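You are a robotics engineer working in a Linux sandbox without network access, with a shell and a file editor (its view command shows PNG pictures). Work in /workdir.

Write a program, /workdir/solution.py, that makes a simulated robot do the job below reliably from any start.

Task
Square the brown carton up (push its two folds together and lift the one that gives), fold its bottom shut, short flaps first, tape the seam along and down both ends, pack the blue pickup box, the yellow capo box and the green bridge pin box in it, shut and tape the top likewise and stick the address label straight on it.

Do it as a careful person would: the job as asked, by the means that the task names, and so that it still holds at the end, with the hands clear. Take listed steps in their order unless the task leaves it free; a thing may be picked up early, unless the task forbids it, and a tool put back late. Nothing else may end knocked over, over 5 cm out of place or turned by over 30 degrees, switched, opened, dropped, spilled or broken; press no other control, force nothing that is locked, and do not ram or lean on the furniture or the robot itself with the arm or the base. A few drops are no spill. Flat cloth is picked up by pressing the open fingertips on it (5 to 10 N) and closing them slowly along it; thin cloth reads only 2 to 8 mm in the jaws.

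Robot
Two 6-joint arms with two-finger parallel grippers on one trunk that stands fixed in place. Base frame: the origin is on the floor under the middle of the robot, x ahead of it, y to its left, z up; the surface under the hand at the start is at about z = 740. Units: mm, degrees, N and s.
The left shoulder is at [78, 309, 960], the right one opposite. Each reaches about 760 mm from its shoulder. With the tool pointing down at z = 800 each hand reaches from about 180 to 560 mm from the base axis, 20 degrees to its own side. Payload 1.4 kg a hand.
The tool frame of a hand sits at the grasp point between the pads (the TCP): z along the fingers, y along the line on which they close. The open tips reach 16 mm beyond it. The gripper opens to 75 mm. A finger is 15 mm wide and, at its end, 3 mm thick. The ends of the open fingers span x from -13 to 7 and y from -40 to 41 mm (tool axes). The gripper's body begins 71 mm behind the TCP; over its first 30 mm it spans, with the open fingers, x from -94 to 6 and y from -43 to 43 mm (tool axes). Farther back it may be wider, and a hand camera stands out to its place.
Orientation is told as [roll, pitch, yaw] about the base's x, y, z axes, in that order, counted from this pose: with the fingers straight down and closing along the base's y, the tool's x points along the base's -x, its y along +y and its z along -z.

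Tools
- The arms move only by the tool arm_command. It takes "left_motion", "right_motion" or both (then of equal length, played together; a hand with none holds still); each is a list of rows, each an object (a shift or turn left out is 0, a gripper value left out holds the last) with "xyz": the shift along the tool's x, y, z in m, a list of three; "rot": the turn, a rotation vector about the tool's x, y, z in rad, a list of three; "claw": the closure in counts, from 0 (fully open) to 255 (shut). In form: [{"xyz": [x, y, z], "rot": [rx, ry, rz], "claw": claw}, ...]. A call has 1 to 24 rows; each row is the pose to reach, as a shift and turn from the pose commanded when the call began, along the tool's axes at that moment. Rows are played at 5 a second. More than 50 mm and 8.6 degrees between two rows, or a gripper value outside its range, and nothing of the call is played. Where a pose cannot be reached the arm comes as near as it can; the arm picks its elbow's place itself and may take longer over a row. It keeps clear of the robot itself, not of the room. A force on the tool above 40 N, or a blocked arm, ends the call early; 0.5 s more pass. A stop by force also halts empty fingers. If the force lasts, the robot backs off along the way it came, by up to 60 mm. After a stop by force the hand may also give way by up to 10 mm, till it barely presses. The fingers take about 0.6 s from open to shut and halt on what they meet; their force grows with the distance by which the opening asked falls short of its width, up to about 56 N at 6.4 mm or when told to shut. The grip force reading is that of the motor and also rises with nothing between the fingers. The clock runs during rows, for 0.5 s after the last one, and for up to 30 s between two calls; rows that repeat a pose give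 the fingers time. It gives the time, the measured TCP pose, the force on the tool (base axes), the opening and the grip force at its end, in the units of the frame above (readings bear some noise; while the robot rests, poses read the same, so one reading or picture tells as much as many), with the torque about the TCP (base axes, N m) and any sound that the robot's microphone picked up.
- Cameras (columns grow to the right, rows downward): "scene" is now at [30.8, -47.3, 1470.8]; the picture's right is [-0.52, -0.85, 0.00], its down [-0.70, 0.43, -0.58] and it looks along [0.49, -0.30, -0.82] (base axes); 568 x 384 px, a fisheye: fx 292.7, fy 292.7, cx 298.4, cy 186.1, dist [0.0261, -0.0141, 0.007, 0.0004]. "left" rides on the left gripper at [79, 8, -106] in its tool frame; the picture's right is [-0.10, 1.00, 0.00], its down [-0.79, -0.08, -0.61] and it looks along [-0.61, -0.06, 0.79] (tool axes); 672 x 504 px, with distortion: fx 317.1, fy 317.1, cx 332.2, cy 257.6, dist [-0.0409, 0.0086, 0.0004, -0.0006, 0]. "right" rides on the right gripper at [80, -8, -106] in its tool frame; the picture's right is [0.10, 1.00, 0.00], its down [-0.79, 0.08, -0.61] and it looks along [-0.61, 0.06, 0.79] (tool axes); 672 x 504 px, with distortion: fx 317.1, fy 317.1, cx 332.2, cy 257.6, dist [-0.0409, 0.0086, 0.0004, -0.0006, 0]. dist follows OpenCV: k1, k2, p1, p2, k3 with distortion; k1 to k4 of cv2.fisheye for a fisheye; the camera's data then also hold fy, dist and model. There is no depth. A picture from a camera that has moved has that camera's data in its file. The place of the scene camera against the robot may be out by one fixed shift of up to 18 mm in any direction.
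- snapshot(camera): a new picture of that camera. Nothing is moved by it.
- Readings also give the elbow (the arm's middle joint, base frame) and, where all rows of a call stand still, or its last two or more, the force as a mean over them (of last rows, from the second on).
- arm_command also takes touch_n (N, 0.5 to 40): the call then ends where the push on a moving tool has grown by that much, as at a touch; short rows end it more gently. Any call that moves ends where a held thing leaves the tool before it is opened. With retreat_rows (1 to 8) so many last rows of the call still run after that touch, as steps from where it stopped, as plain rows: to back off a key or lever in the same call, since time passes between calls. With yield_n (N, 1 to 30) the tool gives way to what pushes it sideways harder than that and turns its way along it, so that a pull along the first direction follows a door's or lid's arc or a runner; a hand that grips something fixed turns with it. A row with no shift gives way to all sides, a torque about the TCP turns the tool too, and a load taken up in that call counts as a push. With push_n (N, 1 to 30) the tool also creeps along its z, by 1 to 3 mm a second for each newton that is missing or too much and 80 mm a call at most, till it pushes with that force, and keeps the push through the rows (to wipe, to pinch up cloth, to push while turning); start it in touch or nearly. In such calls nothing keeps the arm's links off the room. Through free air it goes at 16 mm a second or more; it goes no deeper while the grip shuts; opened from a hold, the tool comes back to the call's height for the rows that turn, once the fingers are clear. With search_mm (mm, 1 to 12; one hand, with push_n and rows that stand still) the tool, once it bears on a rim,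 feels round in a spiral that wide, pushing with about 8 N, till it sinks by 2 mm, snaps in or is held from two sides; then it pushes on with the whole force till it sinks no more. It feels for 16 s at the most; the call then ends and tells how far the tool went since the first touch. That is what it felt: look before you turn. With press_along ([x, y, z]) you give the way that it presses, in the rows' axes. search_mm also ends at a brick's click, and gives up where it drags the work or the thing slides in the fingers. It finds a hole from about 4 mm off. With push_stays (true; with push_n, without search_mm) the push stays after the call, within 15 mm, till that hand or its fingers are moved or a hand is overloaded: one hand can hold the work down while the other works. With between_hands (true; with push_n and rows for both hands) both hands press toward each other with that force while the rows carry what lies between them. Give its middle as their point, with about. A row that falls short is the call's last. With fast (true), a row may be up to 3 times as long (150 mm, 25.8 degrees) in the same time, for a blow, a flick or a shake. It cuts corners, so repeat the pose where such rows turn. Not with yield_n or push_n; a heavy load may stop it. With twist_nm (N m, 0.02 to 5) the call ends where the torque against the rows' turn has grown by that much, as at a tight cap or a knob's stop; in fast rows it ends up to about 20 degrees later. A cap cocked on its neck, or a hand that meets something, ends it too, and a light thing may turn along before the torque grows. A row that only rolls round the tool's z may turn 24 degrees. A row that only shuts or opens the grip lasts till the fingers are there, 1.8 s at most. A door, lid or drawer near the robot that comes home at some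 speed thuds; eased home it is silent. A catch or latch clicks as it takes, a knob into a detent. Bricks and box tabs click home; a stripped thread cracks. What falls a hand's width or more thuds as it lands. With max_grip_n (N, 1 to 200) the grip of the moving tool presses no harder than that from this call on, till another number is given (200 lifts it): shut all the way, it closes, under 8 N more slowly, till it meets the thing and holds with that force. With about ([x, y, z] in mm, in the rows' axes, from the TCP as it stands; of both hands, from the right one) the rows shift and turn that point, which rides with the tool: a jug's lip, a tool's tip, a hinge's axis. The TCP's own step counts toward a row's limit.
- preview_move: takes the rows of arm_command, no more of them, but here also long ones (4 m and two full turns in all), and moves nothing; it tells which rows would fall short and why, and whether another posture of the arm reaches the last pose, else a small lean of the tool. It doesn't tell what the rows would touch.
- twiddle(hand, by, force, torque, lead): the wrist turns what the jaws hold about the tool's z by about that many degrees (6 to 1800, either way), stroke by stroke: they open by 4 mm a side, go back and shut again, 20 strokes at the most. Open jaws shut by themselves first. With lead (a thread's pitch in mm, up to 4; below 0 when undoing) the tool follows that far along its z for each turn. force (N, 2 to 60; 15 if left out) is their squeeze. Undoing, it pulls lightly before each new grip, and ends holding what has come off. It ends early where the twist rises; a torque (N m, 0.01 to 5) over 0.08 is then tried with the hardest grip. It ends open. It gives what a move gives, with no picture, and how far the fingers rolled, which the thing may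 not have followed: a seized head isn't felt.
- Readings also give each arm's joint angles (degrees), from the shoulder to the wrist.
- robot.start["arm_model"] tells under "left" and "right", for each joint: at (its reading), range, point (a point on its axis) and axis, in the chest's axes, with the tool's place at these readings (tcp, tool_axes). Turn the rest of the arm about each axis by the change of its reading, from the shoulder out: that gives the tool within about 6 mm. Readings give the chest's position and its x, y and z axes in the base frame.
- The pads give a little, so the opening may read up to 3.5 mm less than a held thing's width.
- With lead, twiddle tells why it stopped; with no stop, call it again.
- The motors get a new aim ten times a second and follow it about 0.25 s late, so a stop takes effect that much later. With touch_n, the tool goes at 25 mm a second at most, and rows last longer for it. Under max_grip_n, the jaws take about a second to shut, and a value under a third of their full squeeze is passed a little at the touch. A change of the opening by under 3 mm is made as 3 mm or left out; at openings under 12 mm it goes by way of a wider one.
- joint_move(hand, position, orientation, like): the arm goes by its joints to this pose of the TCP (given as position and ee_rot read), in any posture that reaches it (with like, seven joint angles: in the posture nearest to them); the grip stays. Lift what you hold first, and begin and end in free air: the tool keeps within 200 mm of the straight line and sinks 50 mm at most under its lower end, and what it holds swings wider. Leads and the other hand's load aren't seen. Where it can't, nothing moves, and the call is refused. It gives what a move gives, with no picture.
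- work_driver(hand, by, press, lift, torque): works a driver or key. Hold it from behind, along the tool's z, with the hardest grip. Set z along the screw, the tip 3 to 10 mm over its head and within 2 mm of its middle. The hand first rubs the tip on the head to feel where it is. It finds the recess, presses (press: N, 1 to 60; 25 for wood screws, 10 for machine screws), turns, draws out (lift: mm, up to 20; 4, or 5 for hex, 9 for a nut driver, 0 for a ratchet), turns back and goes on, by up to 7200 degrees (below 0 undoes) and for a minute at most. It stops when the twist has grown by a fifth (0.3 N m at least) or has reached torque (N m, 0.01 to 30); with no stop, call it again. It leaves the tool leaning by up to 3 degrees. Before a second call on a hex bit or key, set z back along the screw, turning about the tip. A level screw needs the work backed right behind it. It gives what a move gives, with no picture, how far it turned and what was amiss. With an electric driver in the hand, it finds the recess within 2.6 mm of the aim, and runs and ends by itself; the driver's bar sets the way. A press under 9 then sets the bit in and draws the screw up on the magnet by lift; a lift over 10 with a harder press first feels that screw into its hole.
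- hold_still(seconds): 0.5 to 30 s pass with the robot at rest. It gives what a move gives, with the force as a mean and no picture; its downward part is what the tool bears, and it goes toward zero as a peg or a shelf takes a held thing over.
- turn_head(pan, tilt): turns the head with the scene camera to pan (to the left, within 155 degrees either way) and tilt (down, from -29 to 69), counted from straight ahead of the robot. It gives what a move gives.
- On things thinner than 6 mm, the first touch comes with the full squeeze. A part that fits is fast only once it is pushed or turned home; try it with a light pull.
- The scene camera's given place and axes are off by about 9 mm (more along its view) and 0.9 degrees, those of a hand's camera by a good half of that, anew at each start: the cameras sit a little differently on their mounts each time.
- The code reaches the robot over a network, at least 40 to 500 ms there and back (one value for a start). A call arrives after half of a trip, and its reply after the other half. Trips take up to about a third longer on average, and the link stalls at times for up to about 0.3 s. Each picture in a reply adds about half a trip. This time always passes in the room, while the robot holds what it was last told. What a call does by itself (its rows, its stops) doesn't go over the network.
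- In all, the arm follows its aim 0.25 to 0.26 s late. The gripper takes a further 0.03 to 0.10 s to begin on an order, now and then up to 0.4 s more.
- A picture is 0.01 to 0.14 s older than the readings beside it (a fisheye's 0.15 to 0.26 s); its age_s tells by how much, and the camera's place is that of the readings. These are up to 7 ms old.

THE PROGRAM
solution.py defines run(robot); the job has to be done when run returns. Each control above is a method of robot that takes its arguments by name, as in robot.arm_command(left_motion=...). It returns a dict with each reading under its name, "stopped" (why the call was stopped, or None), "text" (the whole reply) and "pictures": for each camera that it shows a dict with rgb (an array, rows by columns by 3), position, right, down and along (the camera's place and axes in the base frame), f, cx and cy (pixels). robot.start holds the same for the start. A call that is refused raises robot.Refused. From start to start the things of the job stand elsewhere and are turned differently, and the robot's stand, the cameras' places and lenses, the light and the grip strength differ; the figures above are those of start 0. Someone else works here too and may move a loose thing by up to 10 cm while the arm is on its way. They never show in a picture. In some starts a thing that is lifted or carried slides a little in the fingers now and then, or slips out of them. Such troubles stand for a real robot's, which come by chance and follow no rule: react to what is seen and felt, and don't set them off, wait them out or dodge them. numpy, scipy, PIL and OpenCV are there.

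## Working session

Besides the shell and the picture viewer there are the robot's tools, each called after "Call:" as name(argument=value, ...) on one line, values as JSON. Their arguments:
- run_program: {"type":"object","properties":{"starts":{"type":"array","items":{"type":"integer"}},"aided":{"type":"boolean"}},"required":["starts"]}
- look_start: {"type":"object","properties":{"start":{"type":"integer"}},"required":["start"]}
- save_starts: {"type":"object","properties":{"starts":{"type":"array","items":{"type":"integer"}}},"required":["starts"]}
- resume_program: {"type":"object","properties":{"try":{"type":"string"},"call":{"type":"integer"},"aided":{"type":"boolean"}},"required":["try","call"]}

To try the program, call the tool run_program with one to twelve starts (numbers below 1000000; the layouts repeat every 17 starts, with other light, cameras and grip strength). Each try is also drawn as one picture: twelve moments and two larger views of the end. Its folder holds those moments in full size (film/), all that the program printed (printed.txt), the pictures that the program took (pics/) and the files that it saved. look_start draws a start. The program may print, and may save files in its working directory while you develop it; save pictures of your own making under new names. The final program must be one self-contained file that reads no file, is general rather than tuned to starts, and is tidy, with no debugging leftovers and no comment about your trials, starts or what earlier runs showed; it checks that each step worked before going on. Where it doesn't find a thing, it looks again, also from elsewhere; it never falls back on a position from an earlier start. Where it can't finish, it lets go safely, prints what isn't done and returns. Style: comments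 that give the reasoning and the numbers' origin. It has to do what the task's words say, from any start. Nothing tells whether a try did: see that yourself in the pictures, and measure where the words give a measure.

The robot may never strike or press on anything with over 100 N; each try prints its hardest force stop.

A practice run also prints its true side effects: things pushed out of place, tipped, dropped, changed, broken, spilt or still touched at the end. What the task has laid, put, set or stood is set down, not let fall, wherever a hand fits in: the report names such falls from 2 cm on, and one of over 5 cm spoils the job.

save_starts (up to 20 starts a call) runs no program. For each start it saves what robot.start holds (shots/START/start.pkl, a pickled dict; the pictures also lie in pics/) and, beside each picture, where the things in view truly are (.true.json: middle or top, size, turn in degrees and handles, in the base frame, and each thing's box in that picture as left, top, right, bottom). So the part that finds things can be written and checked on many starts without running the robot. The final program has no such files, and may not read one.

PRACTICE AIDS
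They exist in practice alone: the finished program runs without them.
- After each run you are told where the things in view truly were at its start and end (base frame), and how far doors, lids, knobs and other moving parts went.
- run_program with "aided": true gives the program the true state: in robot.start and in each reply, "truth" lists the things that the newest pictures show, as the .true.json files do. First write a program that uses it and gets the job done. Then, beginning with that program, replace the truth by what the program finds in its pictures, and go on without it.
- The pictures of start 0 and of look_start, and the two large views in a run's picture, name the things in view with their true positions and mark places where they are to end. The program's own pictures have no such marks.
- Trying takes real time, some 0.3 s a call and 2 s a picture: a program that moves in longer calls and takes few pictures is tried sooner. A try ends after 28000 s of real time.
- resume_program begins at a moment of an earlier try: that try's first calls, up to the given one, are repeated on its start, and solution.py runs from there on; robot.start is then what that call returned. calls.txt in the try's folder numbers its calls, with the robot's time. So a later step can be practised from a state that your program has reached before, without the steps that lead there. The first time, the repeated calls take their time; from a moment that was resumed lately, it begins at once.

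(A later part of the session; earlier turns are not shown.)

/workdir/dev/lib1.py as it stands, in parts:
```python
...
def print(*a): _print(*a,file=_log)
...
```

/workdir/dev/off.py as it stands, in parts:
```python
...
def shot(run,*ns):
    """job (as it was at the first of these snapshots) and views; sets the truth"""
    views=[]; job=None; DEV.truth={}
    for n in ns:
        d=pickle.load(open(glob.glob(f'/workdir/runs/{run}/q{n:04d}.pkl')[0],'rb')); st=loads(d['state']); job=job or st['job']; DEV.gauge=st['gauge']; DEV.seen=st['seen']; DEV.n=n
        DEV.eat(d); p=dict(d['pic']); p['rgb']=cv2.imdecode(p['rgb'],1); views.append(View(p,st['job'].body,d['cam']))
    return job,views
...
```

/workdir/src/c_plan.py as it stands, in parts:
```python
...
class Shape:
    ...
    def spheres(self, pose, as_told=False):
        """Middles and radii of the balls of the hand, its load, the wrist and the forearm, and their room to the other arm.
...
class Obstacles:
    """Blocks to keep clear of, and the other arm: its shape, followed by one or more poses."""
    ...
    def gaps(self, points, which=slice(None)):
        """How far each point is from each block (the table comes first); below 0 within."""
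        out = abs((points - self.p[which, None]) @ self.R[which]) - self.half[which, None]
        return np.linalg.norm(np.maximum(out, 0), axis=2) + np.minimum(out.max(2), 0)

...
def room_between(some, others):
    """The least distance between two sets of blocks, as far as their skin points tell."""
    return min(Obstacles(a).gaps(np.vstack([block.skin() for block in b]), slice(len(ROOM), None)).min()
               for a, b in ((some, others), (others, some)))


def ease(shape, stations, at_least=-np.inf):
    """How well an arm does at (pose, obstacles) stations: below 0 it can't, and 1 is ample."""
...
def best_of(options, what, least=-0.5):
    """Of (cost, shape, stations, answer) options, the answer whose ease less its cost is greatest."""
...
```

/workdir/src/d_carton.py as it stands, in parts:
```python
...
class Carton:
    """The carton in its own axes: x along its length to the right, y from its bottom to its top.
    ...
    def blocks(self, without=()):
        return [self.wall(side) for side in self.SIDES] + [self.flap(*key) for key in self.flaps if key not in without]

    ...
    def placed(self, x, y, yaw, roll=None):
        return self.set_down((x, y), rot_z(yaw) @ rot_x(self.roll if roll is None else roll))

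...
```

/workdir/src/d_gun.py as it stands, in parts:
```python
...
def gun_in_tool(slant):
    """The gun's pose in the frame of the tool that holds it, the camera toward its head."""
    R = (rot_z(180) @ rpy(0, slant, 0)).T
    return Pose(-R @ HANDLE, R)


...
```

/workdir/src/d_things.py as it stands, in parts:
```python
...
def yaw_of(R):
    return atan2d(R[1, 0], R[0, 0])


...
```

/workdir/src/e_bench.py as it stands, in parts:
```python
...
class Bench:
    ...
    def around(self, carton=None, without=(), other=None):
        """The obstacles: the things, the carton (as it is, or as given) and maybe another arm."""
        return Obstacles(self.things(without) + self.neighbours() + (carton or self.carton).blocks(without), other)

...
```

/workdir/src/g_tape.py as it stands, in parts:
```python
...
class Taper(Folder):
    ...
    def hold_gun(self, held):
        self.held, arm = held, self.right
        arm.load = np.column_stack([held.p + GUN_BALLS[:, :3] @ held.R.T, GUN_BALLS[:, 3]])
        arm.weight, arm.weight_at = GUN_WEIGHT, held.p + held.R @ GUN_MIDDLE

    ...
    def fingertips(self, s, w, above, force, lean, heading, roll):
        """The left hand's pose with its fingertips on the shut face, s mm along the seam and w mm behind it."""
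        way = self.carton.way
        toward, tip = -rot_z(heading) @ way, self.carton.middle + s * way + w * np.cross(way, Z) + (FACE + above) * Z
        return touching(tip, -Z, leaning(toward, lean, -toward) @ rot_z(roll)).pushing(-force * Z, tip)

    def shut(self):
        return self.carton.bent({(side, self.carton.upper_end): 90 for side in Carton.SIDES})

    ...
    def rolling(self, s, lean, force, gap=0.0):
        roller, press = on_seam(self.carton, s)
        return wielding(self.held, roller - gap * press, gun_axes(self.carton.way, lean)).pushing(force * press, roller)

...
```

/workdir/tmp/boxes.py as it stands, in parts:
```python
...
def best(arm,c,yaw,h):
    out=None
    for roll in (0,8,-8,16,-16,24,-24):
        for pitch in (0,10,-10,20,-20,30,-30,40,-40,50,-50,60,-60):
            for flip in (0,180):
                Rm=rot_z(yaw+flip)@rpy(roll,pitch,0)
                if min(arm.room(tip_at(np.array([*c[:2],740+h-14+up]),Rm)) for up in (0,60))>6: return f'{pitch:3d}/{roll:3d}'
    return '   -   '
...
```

```bash
cd /workdir && cat > tmp/a.py <<'E'
from off import *
job,_=shot('095_start9',315); job.boxes={}
print(job.leaflet.p,yaw_of(job.leaflet.R))
left,right=job.left,job.right
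top, edge = LONG / 2 + CARD - 10, LONG / 2 + CARD + np.pi / 2 * ROLLER; wall, foot = edge + 12, edge + LEG
base=job.shut(); DEV.chose=lambda *a:None
import sys
for slant in (10,20):
 job.hold_gun(gun_in_tool(slant))
 for roll in (270,90):
  for y in (-215,-260,-300):
    out=[]
    for yaw in (-64,-68,-72,-76):
        c=Carton(base.p,base.R,90,{k:(90 if k[1]==-1 or roll==90 else 0) for k in base.flaps})
        x=max(x for x in range(320,420,4) if room_between(c.placed(x,y,yaw,roll).blocks(),[job.leaflet])>6)
        job.carton=c.placed(x,y,yaw,roll)
        last=[job.rolling(s,46,f) for s,f in ((top,0),(wall,6),(foot,6))]
        shape,behind=job.shape(left,0),job.around(other=(job.shape(right),*last))
        how=best_of([(abs(h[0]-50)/300+h[1]/200+h[2]/100+abs(h[3]+30)/300+abs(h[4])/600,shape,[(job.fingertips(*h[:2],a,f,*h[2:]),behind) for a,f in ((0,13),(30,0))],h) for h in itertools.product((50,85),(45,58,66),(46,54,62,75),(-40,-55,-70),(0,-45,-90))],'x',-19)
        e=ease(shape,DEV.best[1]); st=[(p,Obstacles([])) for p in last+[job.rolling(-foot,-5,0,50),job.rolling(-foot,-5,6),job.rolling(foot+5,33,5),job.rolling(foot+5,45,0,10)]]
        es=[ease(job.shape(right),[s]) for s in st]; k=int(np.argmin(es))
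        out.append(f'{x} {yaw}: {e:.1f}/{min(es):.1f}({k})')
    print(slant,roll,y,*out,sep=' | ',flush=True)
 print(why(st[2][1],job.shape(right),st[2][0]))
 t=job.shape(right).spheres(st[2][0],True); g=st[2][1].gaps(t[0],slice(1,2))[0]-t[1]; k=np.argsort(g)[:3]; print(k-len(job.shape(right).balls),g[k],t[0][k],t[1][k])
E
time dev/py tmp/a.py
```

```text
[ 564.1 -211.2  873. ] -90.68218526506054
10 | 270 | -215 | 368 -64: 1.0/1.0(0) | 376 -68: 0.4/1.0(0) | 380 -72: -3.0/1.0(0) | 384 -76: -6.0/1.0(0)
10 | 270 | -260 | 368 -64: 1.0/1.0(0) | 372 -68: 1.0/1.0(0) | 380 -72: -0.4/1.0(0) | 384 -76: -4.8/1.0(0)
10 | 270 | -300 | 368 -64: 1.0/1.0(0) | 372 -68: 1.0/1.0(0) | 380 -72: 0.8/1.0(0) | 384 -76: -3.3/1.0(0)
10 | 90 | -215 | 368 -64: 1.0/-8.0(6) | 372 -68: 1.0/-1.8(6) | 380 -72: -1.4/1.0(0) | 384 -76: -3.6/1.0(0)
10 | 90 | -260 | 368 -64: 1.0/-8.0(6) | 372 -68: 1.0/-1.8(6) | 376 -72: 0.0/1.0(0) | 384 -76: -3.5/1.0(0)
10 | 90 | -300 | 368 -64: 1.0/-7.9(6) | 372 -68: 1.0/-1.6(6) | 376 -72: 0.8/1.0(5) | 384 -76: -3.1/1.0(0)
room 21 q[65 8 153 -57 148 -36] gap 40 to 1 [20 0 790] by [84 0 -116 20]
[-17 -18   0] [50.  62.5 62.9] [[ 212.6 -178.4  916.6]
 [ 207.3 -153.2  932.1]
 [ 174.6  -66.5  987. ]] [20. 10. 36.]
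20 | 270 | -215 | 368 -64: 1.0/1.0(0) | 376 -68: 0.4/1.0(0) | 380 -72: -3.0/1.0(0) | 384 -76: -6.0/1.0(0)
20 | 270 | -260 | 368 -64: 1.0/1.0(0) | 372 -68: 1.0/1.0(0) | 380 -72: -0.4/1.0(0) | 384 -76: -4.8/1.0(0)
20 | 270 | -300 | 368 -64: 1.0/1.0(0) | 372 -68: 1.0/1.0(0) | 380 -72: 0.8/1.0(0) | 384 -76: -3.3/1.0(0)
20 | 90 | -215 | 368 -64: 1.0/-6.7(6) | 372 -68: 1.0/-2.9(6) | 380 -72: -1.4/1.0(0) | 384 -76: -3.6/1.0(0)
20 | 90 | -260 | 368 -64: 1.0/-7.3(6) | 372 -68: 1.0/-3.3(6) | 376 -72: 0.0/1.0(0) | 384 -76: -3.5/1.0(0)
20 | 90 | -300 | 368 -64: 1.0/-7.6(6) | 372 -68: 1.0/-3.5(6) | 376 -72: 0.8/1.0(0) | 384 -76: -3.1/1.0(0)
room 17 q[65 5 142 -26 152 -20] gap 32 to 1 [20 0 790] by [84 0 -116 20]
[-17 -18 -19] [50.3 70.1 79. ] [[ 199.8 -167.5  938.4]
 [ 199.4 -140.9  952.5]
 [ 198.  -117.8  964.9]] [20. 10. 10.]
real	0m10.835s
user	0m10.475s
sys	0m0.114s
```

```bash
cd /workdir; wc -l src/*.py
```

```text
   375 src/a_core.py
   289 src/b_view.py
   176 src/c_plan.py
   165 src/c_sight.py
    99 src/d_carton.py
    47 src/d_gun.py
   191 src/d_things.py
   213 src/e_bench.py
   405 src/f_carton.py
   242 src/g_tape.py
   248 src/h_pack.py
   114 src/i_run.py
  2564 total
```

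```bash
cd /workdir; cat src/a_core.py
```

```text
import collections
import functools
import itertools
import pickle  #dev
import re

import cv2
import numpy as np
from scipy.optimize import least_squares
from scipy.spatial.distance import cdist
from scipy.spatial.transform import Rotation

X, Y, Z = np.eye(3)
NONE = np.zeros(3)
TABLE = 740.0


class Trouble(Exception):
    """A step did not come off, and going on would do harm."""


class Unreachable(Trouble):
    """No posture of the arm can do a step from where the things are."""


# ---------------------------------------------------------------- geometry

def unit(v):
    return np.asarray(v, float) / np.linalg.norm(v)


def cosd(a):
    return np.cos(np.radians(a))


def sind(a):
    return np.sin(np.radians(a))


def atan2d(y, x):
    return np.degrees(np.arctan2(y, x))


def wrap(a, period=360):
    return (a + period / 2) % period - period / 2


def rot_x(a):
    c, s = cosd(a), sind(a)
    return np.array([[1, 0, 0], [0, c, -s], [0, s, c]])


def rot_y(a):
    c, s = cosd(a), sind(a)
    return np.array([[c, 0, s], [0, 1, 0], [-s, 0, c]])


def rot_z(a):
    c, s = cosd(a), sind(a)
    return np.array([[c, -s, 0], [s, c, 0], [0, 0, 1]])


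def turn(vector):
    """The rotation about a vector by its length in degrees."""
    return cv2.Rodrigues(np.radians(np.asarray(vector, float)))[0]


def turn_of(R):
    return np.degrees(Rotation.from_matrix(R).as_rotvec())


def rpy(roll, pitch, yaw):
    """Tool axes for the robot's roll, pitch and yaw (all 0: fingers down)."""
    return rot_z(yaw) @ rot_y(pitch) @ rot_x(roll) @ np.diag([-1.0, 1.0, -1.0])


def axes(z, x):
    """Axes with this z, and with x as near the given one as can be."""
    z = unit(z)
    x = unit(x - z * (z @ x))
    return np.column_stack([x, np.cross(z, x), z])


def cross_matrix(v):
    return np.cross(np.eye(3), v[..., None, :])


# -------------------------------------------------------------------- arms

# Lengths in mm, from robot.start["arm_model"] and matched to the pose readings.
UPPER_ARM, FOREARM, WRIST_LINK = 264.0, np.array([245.0, 0, 60]), 74.0
WRIST_TO_TCP = np.array([44.0, 0, 166.3])           # in tool axes
TOOL_IN_WRIST = np.array([[0, 0, 1.0], [0, 1, 0], [-1, 0, 0]])
JOINT_LOW = np.array([-148, -88, 2, -88, 2, -118.0])
JOINT_HIGH = np.array([173, 118, 175, 88, 178, 118.0])
JOINT_LOW[2] = 20       # the elbow is straight at 14 degrees, and near there the arm is hard to steer
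# The joints are springs (N m/rad: torque read over lag) with dry friction, which leaves
# each of them short of its aim by this many degrees.
JOINT_SPRING = np.array([80, 80, 80, 10, 10, 10.0])
JOINT_STICK = np.array([0.2, 0.62, 0.56, 0.42, 0.48, 0.36])
MOST_LEAD = 96.0    # an arm that stays about 113 mm short of its command counts as blocked; friction adds 10
TIP = 16.0          # the fingertips reach so far beyond the TCP
OPEN = 75.0


class Pose:
    """A place of the tool, with what it is to exert there: a force (N) and a moment (N m)."""

    def __init__(self, p, R, force=NONE, moment=NONE):
        self.p, self.R = np.array(p, float), R
        self.force, self.moment = np.array(force, float), np.array(moment, float)

    def shifted(self, by):
        return Pose(self.p + by, self.R, self.force, self.moment)

    def pushing(self, force, at=None):
        """The same place with one more force, which acts at the given point."""
        lever = NONE if at is None else (at - self.p) / 1000
        return Pose(self.p, self.R, self.force + force, self.moment + np.cross(lever, force))

    def toward(self, other, t):
        R = self.R @ turn(t * turn_of(self.R.T @ other.R))
        return Pose(self.p + t * (other.p - self.p), R, self.force + t * (other.force - self.force),
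                    self.moment + t * (other.moment - self.moment))

    def apart(self, other):
        return np.linalg.norm(other.p - self.p), np.linalg.norm(turn_of(self.R.T @ other.R))


def tip_at(point, R):
    return Pose(point - TIP * R[:, 2], R)


class Arm:
    """One arm: its geometry, its errors as calibrated, and what it was last told."""

    def __init__(self, name):
        self.name, self.side = name, 1 if name == "right" else -1
        self.base = np.array([60.0, -300 * self.side, 960])
        self.offset, self.shift = np.zeros(6), np.zeros(3)      # true = read + these
        self.camera = None                  # the hand camera's place and axes in the tool frame
        self.q = self.width = None          # joints and opening as read
        self.told = None                    # the commanded pose, from which the rows count
        self.goal = None                    # where the tool is meant to be, truly
        self.heading, self.trim = np.zeros(6), np.zeros(6)
        self.load = None                    # balls (x, y, z, radius) round what the hand carries
        self.weight, self.weight_at = 0.0, NONE     # its weight (N), and where that acts, in the tool frame

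    def chain(self, q):
        """Points on the six joint axes, the axes, and the tool's pose, for ideal joints."""
        R = rot_z(self.side * q[0])
        points, along = [self.base, self.base + 20 * R[:, 0]], [self.side * Z, R[:, 1]]
        for angle, link in ((q[1], UPPER_ARM * Z), (q[2] - 90, FOREARM), (q[3], WRIST_LINK * X)):
            R = R @ rot_y(angle)
            points.append(points[-1] + R @ link)
            along.append(R[:, 1])
        along[-1] = -self.side * R[:, 2]
        R = R @ rot_z(-self.side * (q[4] - 90))
        points.append(points[-1])
        along.append(self.side * R[:, 0])
        R = R @ rot_x(self.side * q[5]) @ TOOL_IN_WRIST
        return np.array(points), np.array(along), Pose(points[-1] + R @ WRIST_TO_TCP, R)

    def solve(self, p, R):
        """Ideal joints for a pose, elbow up; far outside the limits where it is out of reach."""
        wrist = p - R @ WRIST_TO_TCP - self.base
        yaw = atan2d(wrist[1], wrist[0])
        M = rot_z(-yaw) @ R @ TOOL_IN_WRIST.T
        swing, dip = np.degrees(np.arcsin(np.clip(M[1, 0], -1, 1))), atan2d(-M[2, 0], M[0, 0])
        M = rot_z(-swing) @ rot_y(-dip) @ M
        out = np.hypot(wrist[0], wrist[1]) - 20 - WRIST_LINK * cosd(dip)
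        up = wrist[2] + WRIST_LINK * sind(dip)
        span = np.hypot(out, up)
        cosine = (UPPER_ARM ** 2 + span ** 2 - FOREARM @ FOREARM) / (2 * UPPER_ARM * span)
        if abs(cosine) > 1:
            return JOINT_HIGH + 30 + 100 * (abs(cosine) - 1)
        shoulder = 90 - atan2d(up, out) - np.degrees(np.arccos(cosine))
        forearm = atan2d(FOREARM[2], FOREARM[0]) - atan2d(up - UPPER_ARM * cosd(shoulder),
                                                          out - UPPER_ARM * sind(shoulder))
        return np.array([self.side * yaw, shoulder, forearm - shoulder + 90, dip - forearm,
                         90 - self.side * swing, self.side * atan2d(M[2, 1], M[1, 1])])

    def pose_at(self, q):
        """The tool's true pose where the joints read q."""
        return self.chain(q + self.offset)[2].shifted(self.shift)

    def joints_for(self, pose):
        """What the joints read when the tool is truly at this pose."""
        return self.solve(pose.p - self.shift, pose.R) - self.offset

    @property
    def pose(self):
        return self.pose_at(self.q)

    def jacobian(self, q):
        points, along, tool = self.chain(q)
        return np.hstack([np.cross(along, (tool.p - points) / 1000), along]).T

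    def wind_up(self, pose, q):
        """How far the joints must be told beyond q for their springs to bear the load and exert the pose's push."""
        if self.weight:
            pose = pose.pushing(self.weight * Z, pose.p + pose.R @ self.weight_at)
        if not (pose.force.any() or pose.moment.any()):
            return np.zeros(6)
        jacobian = self.jacobian(q)
        wound = jacobian.T @ np.r_[pose.force, pose.moment] / JOINT_SPRING
        return np.degrees(wound) * min(1, MOST_LEAD / (1e-9 + 1000 * np.linalg.norm(jacobian[:3] @ wound)))

    def lead(self, pose):
        """How many millimetres the command for a pose lies beyond it."""
        q = self.joints_for(pose)
        return self.pose_at(q + self.wind_up(pose, q)).apart(pose)[0]

    def force_at(self, point):
        """The force that the tool exerts at a point, from how far the joints lag behind their command."""
        idle = self.wind_up(self.pose, self.q)
        lag = self.solve(self.told.p, self.told.R) - self.q - JOINT_STICK * self.heading - self.trim - idle
        per_newton = np.column_stack([self.wind_up(self.pose.pushing(axis, point), self.q) - idle for axis in np.eye(3)])
        return np.linalg.lstsq(per_newton / JOINT_STICK[:, None], lag / JOINT_STICK, rcond=None)[0]

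    def room(self, pose):
        """Degrees left to the nearest joint limit, at the pose and at the command for it."""
        q = self.joints_for(pose)
        both = np.array([q, q + self.wind_up(pose, q)])
        return min((both - JOINT_LOW).min(), (JOINT_HIGH - both).min())

    def command_for(self, pose):
        """The pose to command so that the tool comes to this one, with its load and friction."""
        q = self.joints_for(pose)
        step = q - self.joints_for(self.goal)
        self.heading = np.clip(self.heading + step / 0.15, -1, 1)
        self.goal = pose
        q = q + self.wind_up(pose, q) + JOINT_STICK * self.heading + self.trim
        return self.chain(np.clip(q, JOINT_LOW + 0.3, JOINT_HIGH - 0.3))[2]

    def line(self, poses, speed, spin=35.0):
        """Rows from the present goal straight through the poses, at so many mm and degrees a second."""
        rows, last = [], self.goal
        for pose in poses:
            mm, degrees = last.apart(pose)
            newtons = np.linalg.norm(pose.force - last.force)
            n = int(np.ceil(max(5 * mm / speed, 5 * degrees / spin, newtons / 2.5, 1e-6)))
            rows += [last.toward(pose, (i + 1) / n) for i in range(n)]
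            last = pose
        return rows

    def swing(self, first, last, step=38.0, angle=7.0):
        """Rows from one pose to another with all joints turning evenly."""
        a, b = self.joints_for(first), self.joints_for(last)
        probe = [self.pose_at(a + (b - a) * t) for t in np.linspace(0, 1, 9)]
        gaps = np.array([p.apart(q) for p, q in zip(probe, probe[1:])]).max(0)
        n = int(np.ceil(8 * max(gaps[0] / step, gaps[1] / angle, 1e-6)))
        rows = []
        for t in np.arange(1, n + 1) / n:
            at, load = self.pose_at(a + (b - a) * t), first.toward(last, t)
            rows.append(Pose(at.p, at.R, load.force, load.moment))
        return rows


def claw(width):
    return int(np.clip(round(255 * (1 - width / OPEN)), 0, 255))


class Body:
    """The robot, moved in true poses."""

    def __init__(self, robot):
        self.robot = robot
        self.left, self.right = self.arms = Arm("left"), Arm("right")
        self.head = (NONE, np.eye(3))       # the scene camera's error, in its own axes
        self.greys = {}                     # each camera's colour cast and brightness
        self.heard = []
        self.take(robot.start)
        self.start_afresh()
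        self.adrift = False                 # whether the commanded poses are known only roughly

    def take(self, reply):
        self.reply = reply
        for arm in self.arms:
            read = Pose(reply[arm.name + "_position"], rpy(*reply[arm.name + "_ee_rot"]))
            arm.q, arm.width = arm.solve(read.p, read.R), reply[arm.name + "_grip_width"]
        for line in reply["text"].splitlines():
            if line.startswith("heard: "):
                self.heard += line[7:].split(", ")

    def start_afresh(self):
        """At the start and after any stop, both arms count their rows from where they are read."""
        self.adrift = True
        for arm in self.arms:
            arm.told, arm.goal = arm.chain(arm.q)[2], arm.pose
            arm.heading, arm.trim = np.zeros(6), np.zeros(6)

    def pin_down(self):
        """Makes the commanded poses certain again by giving them outright; for hands in free air."""
        for arm in self.arms if self.adrift else ():
            position, angles = self.reply[arm.name + "_position"], self.reply[arm.name + "_ee_rot"]
            self.take(self.robot.joint_move(hand=arm.name, position=list(position), orientation=list(angles),
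                                            like=list(self.reply[arm.name + "_joint angles"])))
            DEV.note('pinned', arm.name, arm.told.p - position, arm.chain(arm.q)[2].p - position)  #dev
            arm.told, arm.goal = Pose(position, rpy(*angles)), arm.pose
        self.adrift = False

    def play(self, paths, widths=None, **options):
        """Plays a list of poses for each arm, together."""
        for arm, path in paths.items():
            if min(arm.room(pose) for pose in path) < -2:
                DEV.note('dry', 'unreachable', [(i, len(path), p.p, arm.joints_for(p).round()) for i, p in enumerate(path) if arm.room(p) < -2][::3])  #dev
                raise Unreachable(f"the {arm.name} arm cannot reach")
        aims = [{arm: arm.command_for(path[min(i, len(path) - 1)]) for arm, path in paths.items()}
                for i in range(max(map(len, paths.values())))]
        while aims:
            aims = self.send(aims, widths or {}, options)

    def send(self, aims, widths, options):
        """Makes one call toward the aims, which are poses to command, and returns those that are left."""
        rows = [{arm: arm.told for arm in aims[0]}]
        while aims and len(rows) <= 24:
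            mm, degrees = np.max([rows[-1][arm].apart(aim) for arm, aim in aims[0].items()], 0)
            parts = int(max(mm / 48, degrees / 8.3)) + 1        # a row may be 50 mm and 8.6 degrees
            rows.append({arm: rows[-1][arm].toward(aim, 1 / parts) for arm, aim in aims[0].items()})
            aims = aims[parts == 1:]
        motions = {arm.name + "_motion": [{"xyz": (start.R.T @ (row[arm].p - start.p) / 1000).tolist(),
                                           "rot": np.radians(turn_of(start.R.T @ row[arm].R)).tolist(),
                                           **({"claw": claw(widths[arm])} if arm in widths else {})} for row in rows[1:]]
                   for arm, start in rows[0].items()}
        self.take(self.robot.arm_command(**motions, **options))
        stopped = self.reply["stopped"]
        short = {hand: (int(row), float(mm), float(degrees)) for hand, row, mm, degrees in re.findall(
            r"(\w+) hand out of reach.*?\(row (\d+):.*?short by ([\d.]+) mm and ([\d.]+)", self.reply["text"])}
        last = min((row for row, *_ in short.values()), default=len(rows) - 1)     # a row that falls short ends the call
        for arm, pose in rows[last].items():
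            before, (_, *lacking) = rows[last - 1][arm], short.get(arm.name, (0, 0, 0))
            arm.told = pose.toward(before, min(1, max(lacking / np.maximum(pose.apart(before), 1))))
        DEV.moved(self, rows[0])  #dev
        if stopped and "left the tool" in stopped and all(arm.load is None for arm in rows[0]):
            # A flap has slid from between the fingers, which does no harm.
            wanted, self.adrift = {arm: arm.told for arm in self.arms}, True
            for arm in self.arms:
                arm.told = arm.chain(arm.q)[2]
            return [wanted] + [{**wanted, **aim} for aim in aims]
        if stopped or short:
            told = [arm.told for arm in self.arms]
            self.start_afresh()
            if not stopped:
                self.left.told, self.right.told = told
            raise Trouble(stopped or "an arm fell short")
        return aims

    def move(self, goals, speed=150.0, spin=35.0, widths=None, **options):
        """Moves arms in straight lines, each to a pose or through a list of them."""
        paths = {arm: arm.line(goal if isinstance(goal, list) else [goal], speed, spin)
                 for arm, goal in goals.items()}
        self.play(paths, widths, **options)

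    def settle(self, *arms, within=1.2):
        """Takes out what the joints still lack of their goals; for tools that touch nothing."""
        for attempt in range(5):
            off = [arm for arm in arms if max(np.array(arm.pose.apart(arm.goal)) * [1, 2]) > within]
            if not off:
                break
            for arm in off if attempt else ():      # the first time, they may only be late
                error = arm.joints_for(arm.goal) - arm.q
                worth = abs(error) > 0.08
                # A joint that overshot has to cross its whole friction band first.
                arm.trim += worth * error * np.where(error * arm.heading > 0, 1.0, 0.4)
                arm.heading = np.where(worth, np.sign(error), arm.heading)
            self.play({arm: [arm.goal] * 2 for arm in off})

    def grip(self, widths, **options):
        self.play({arm: [arm.goal] * 4 for arm in widths}, widths, **options)

    def look(self, camera):
        picture = self.robot.snapshot(camera=camera)
        DEV.looked(self, camera, picture)  #dev
        return View(picture["pictures"][camera], self, camera)
```

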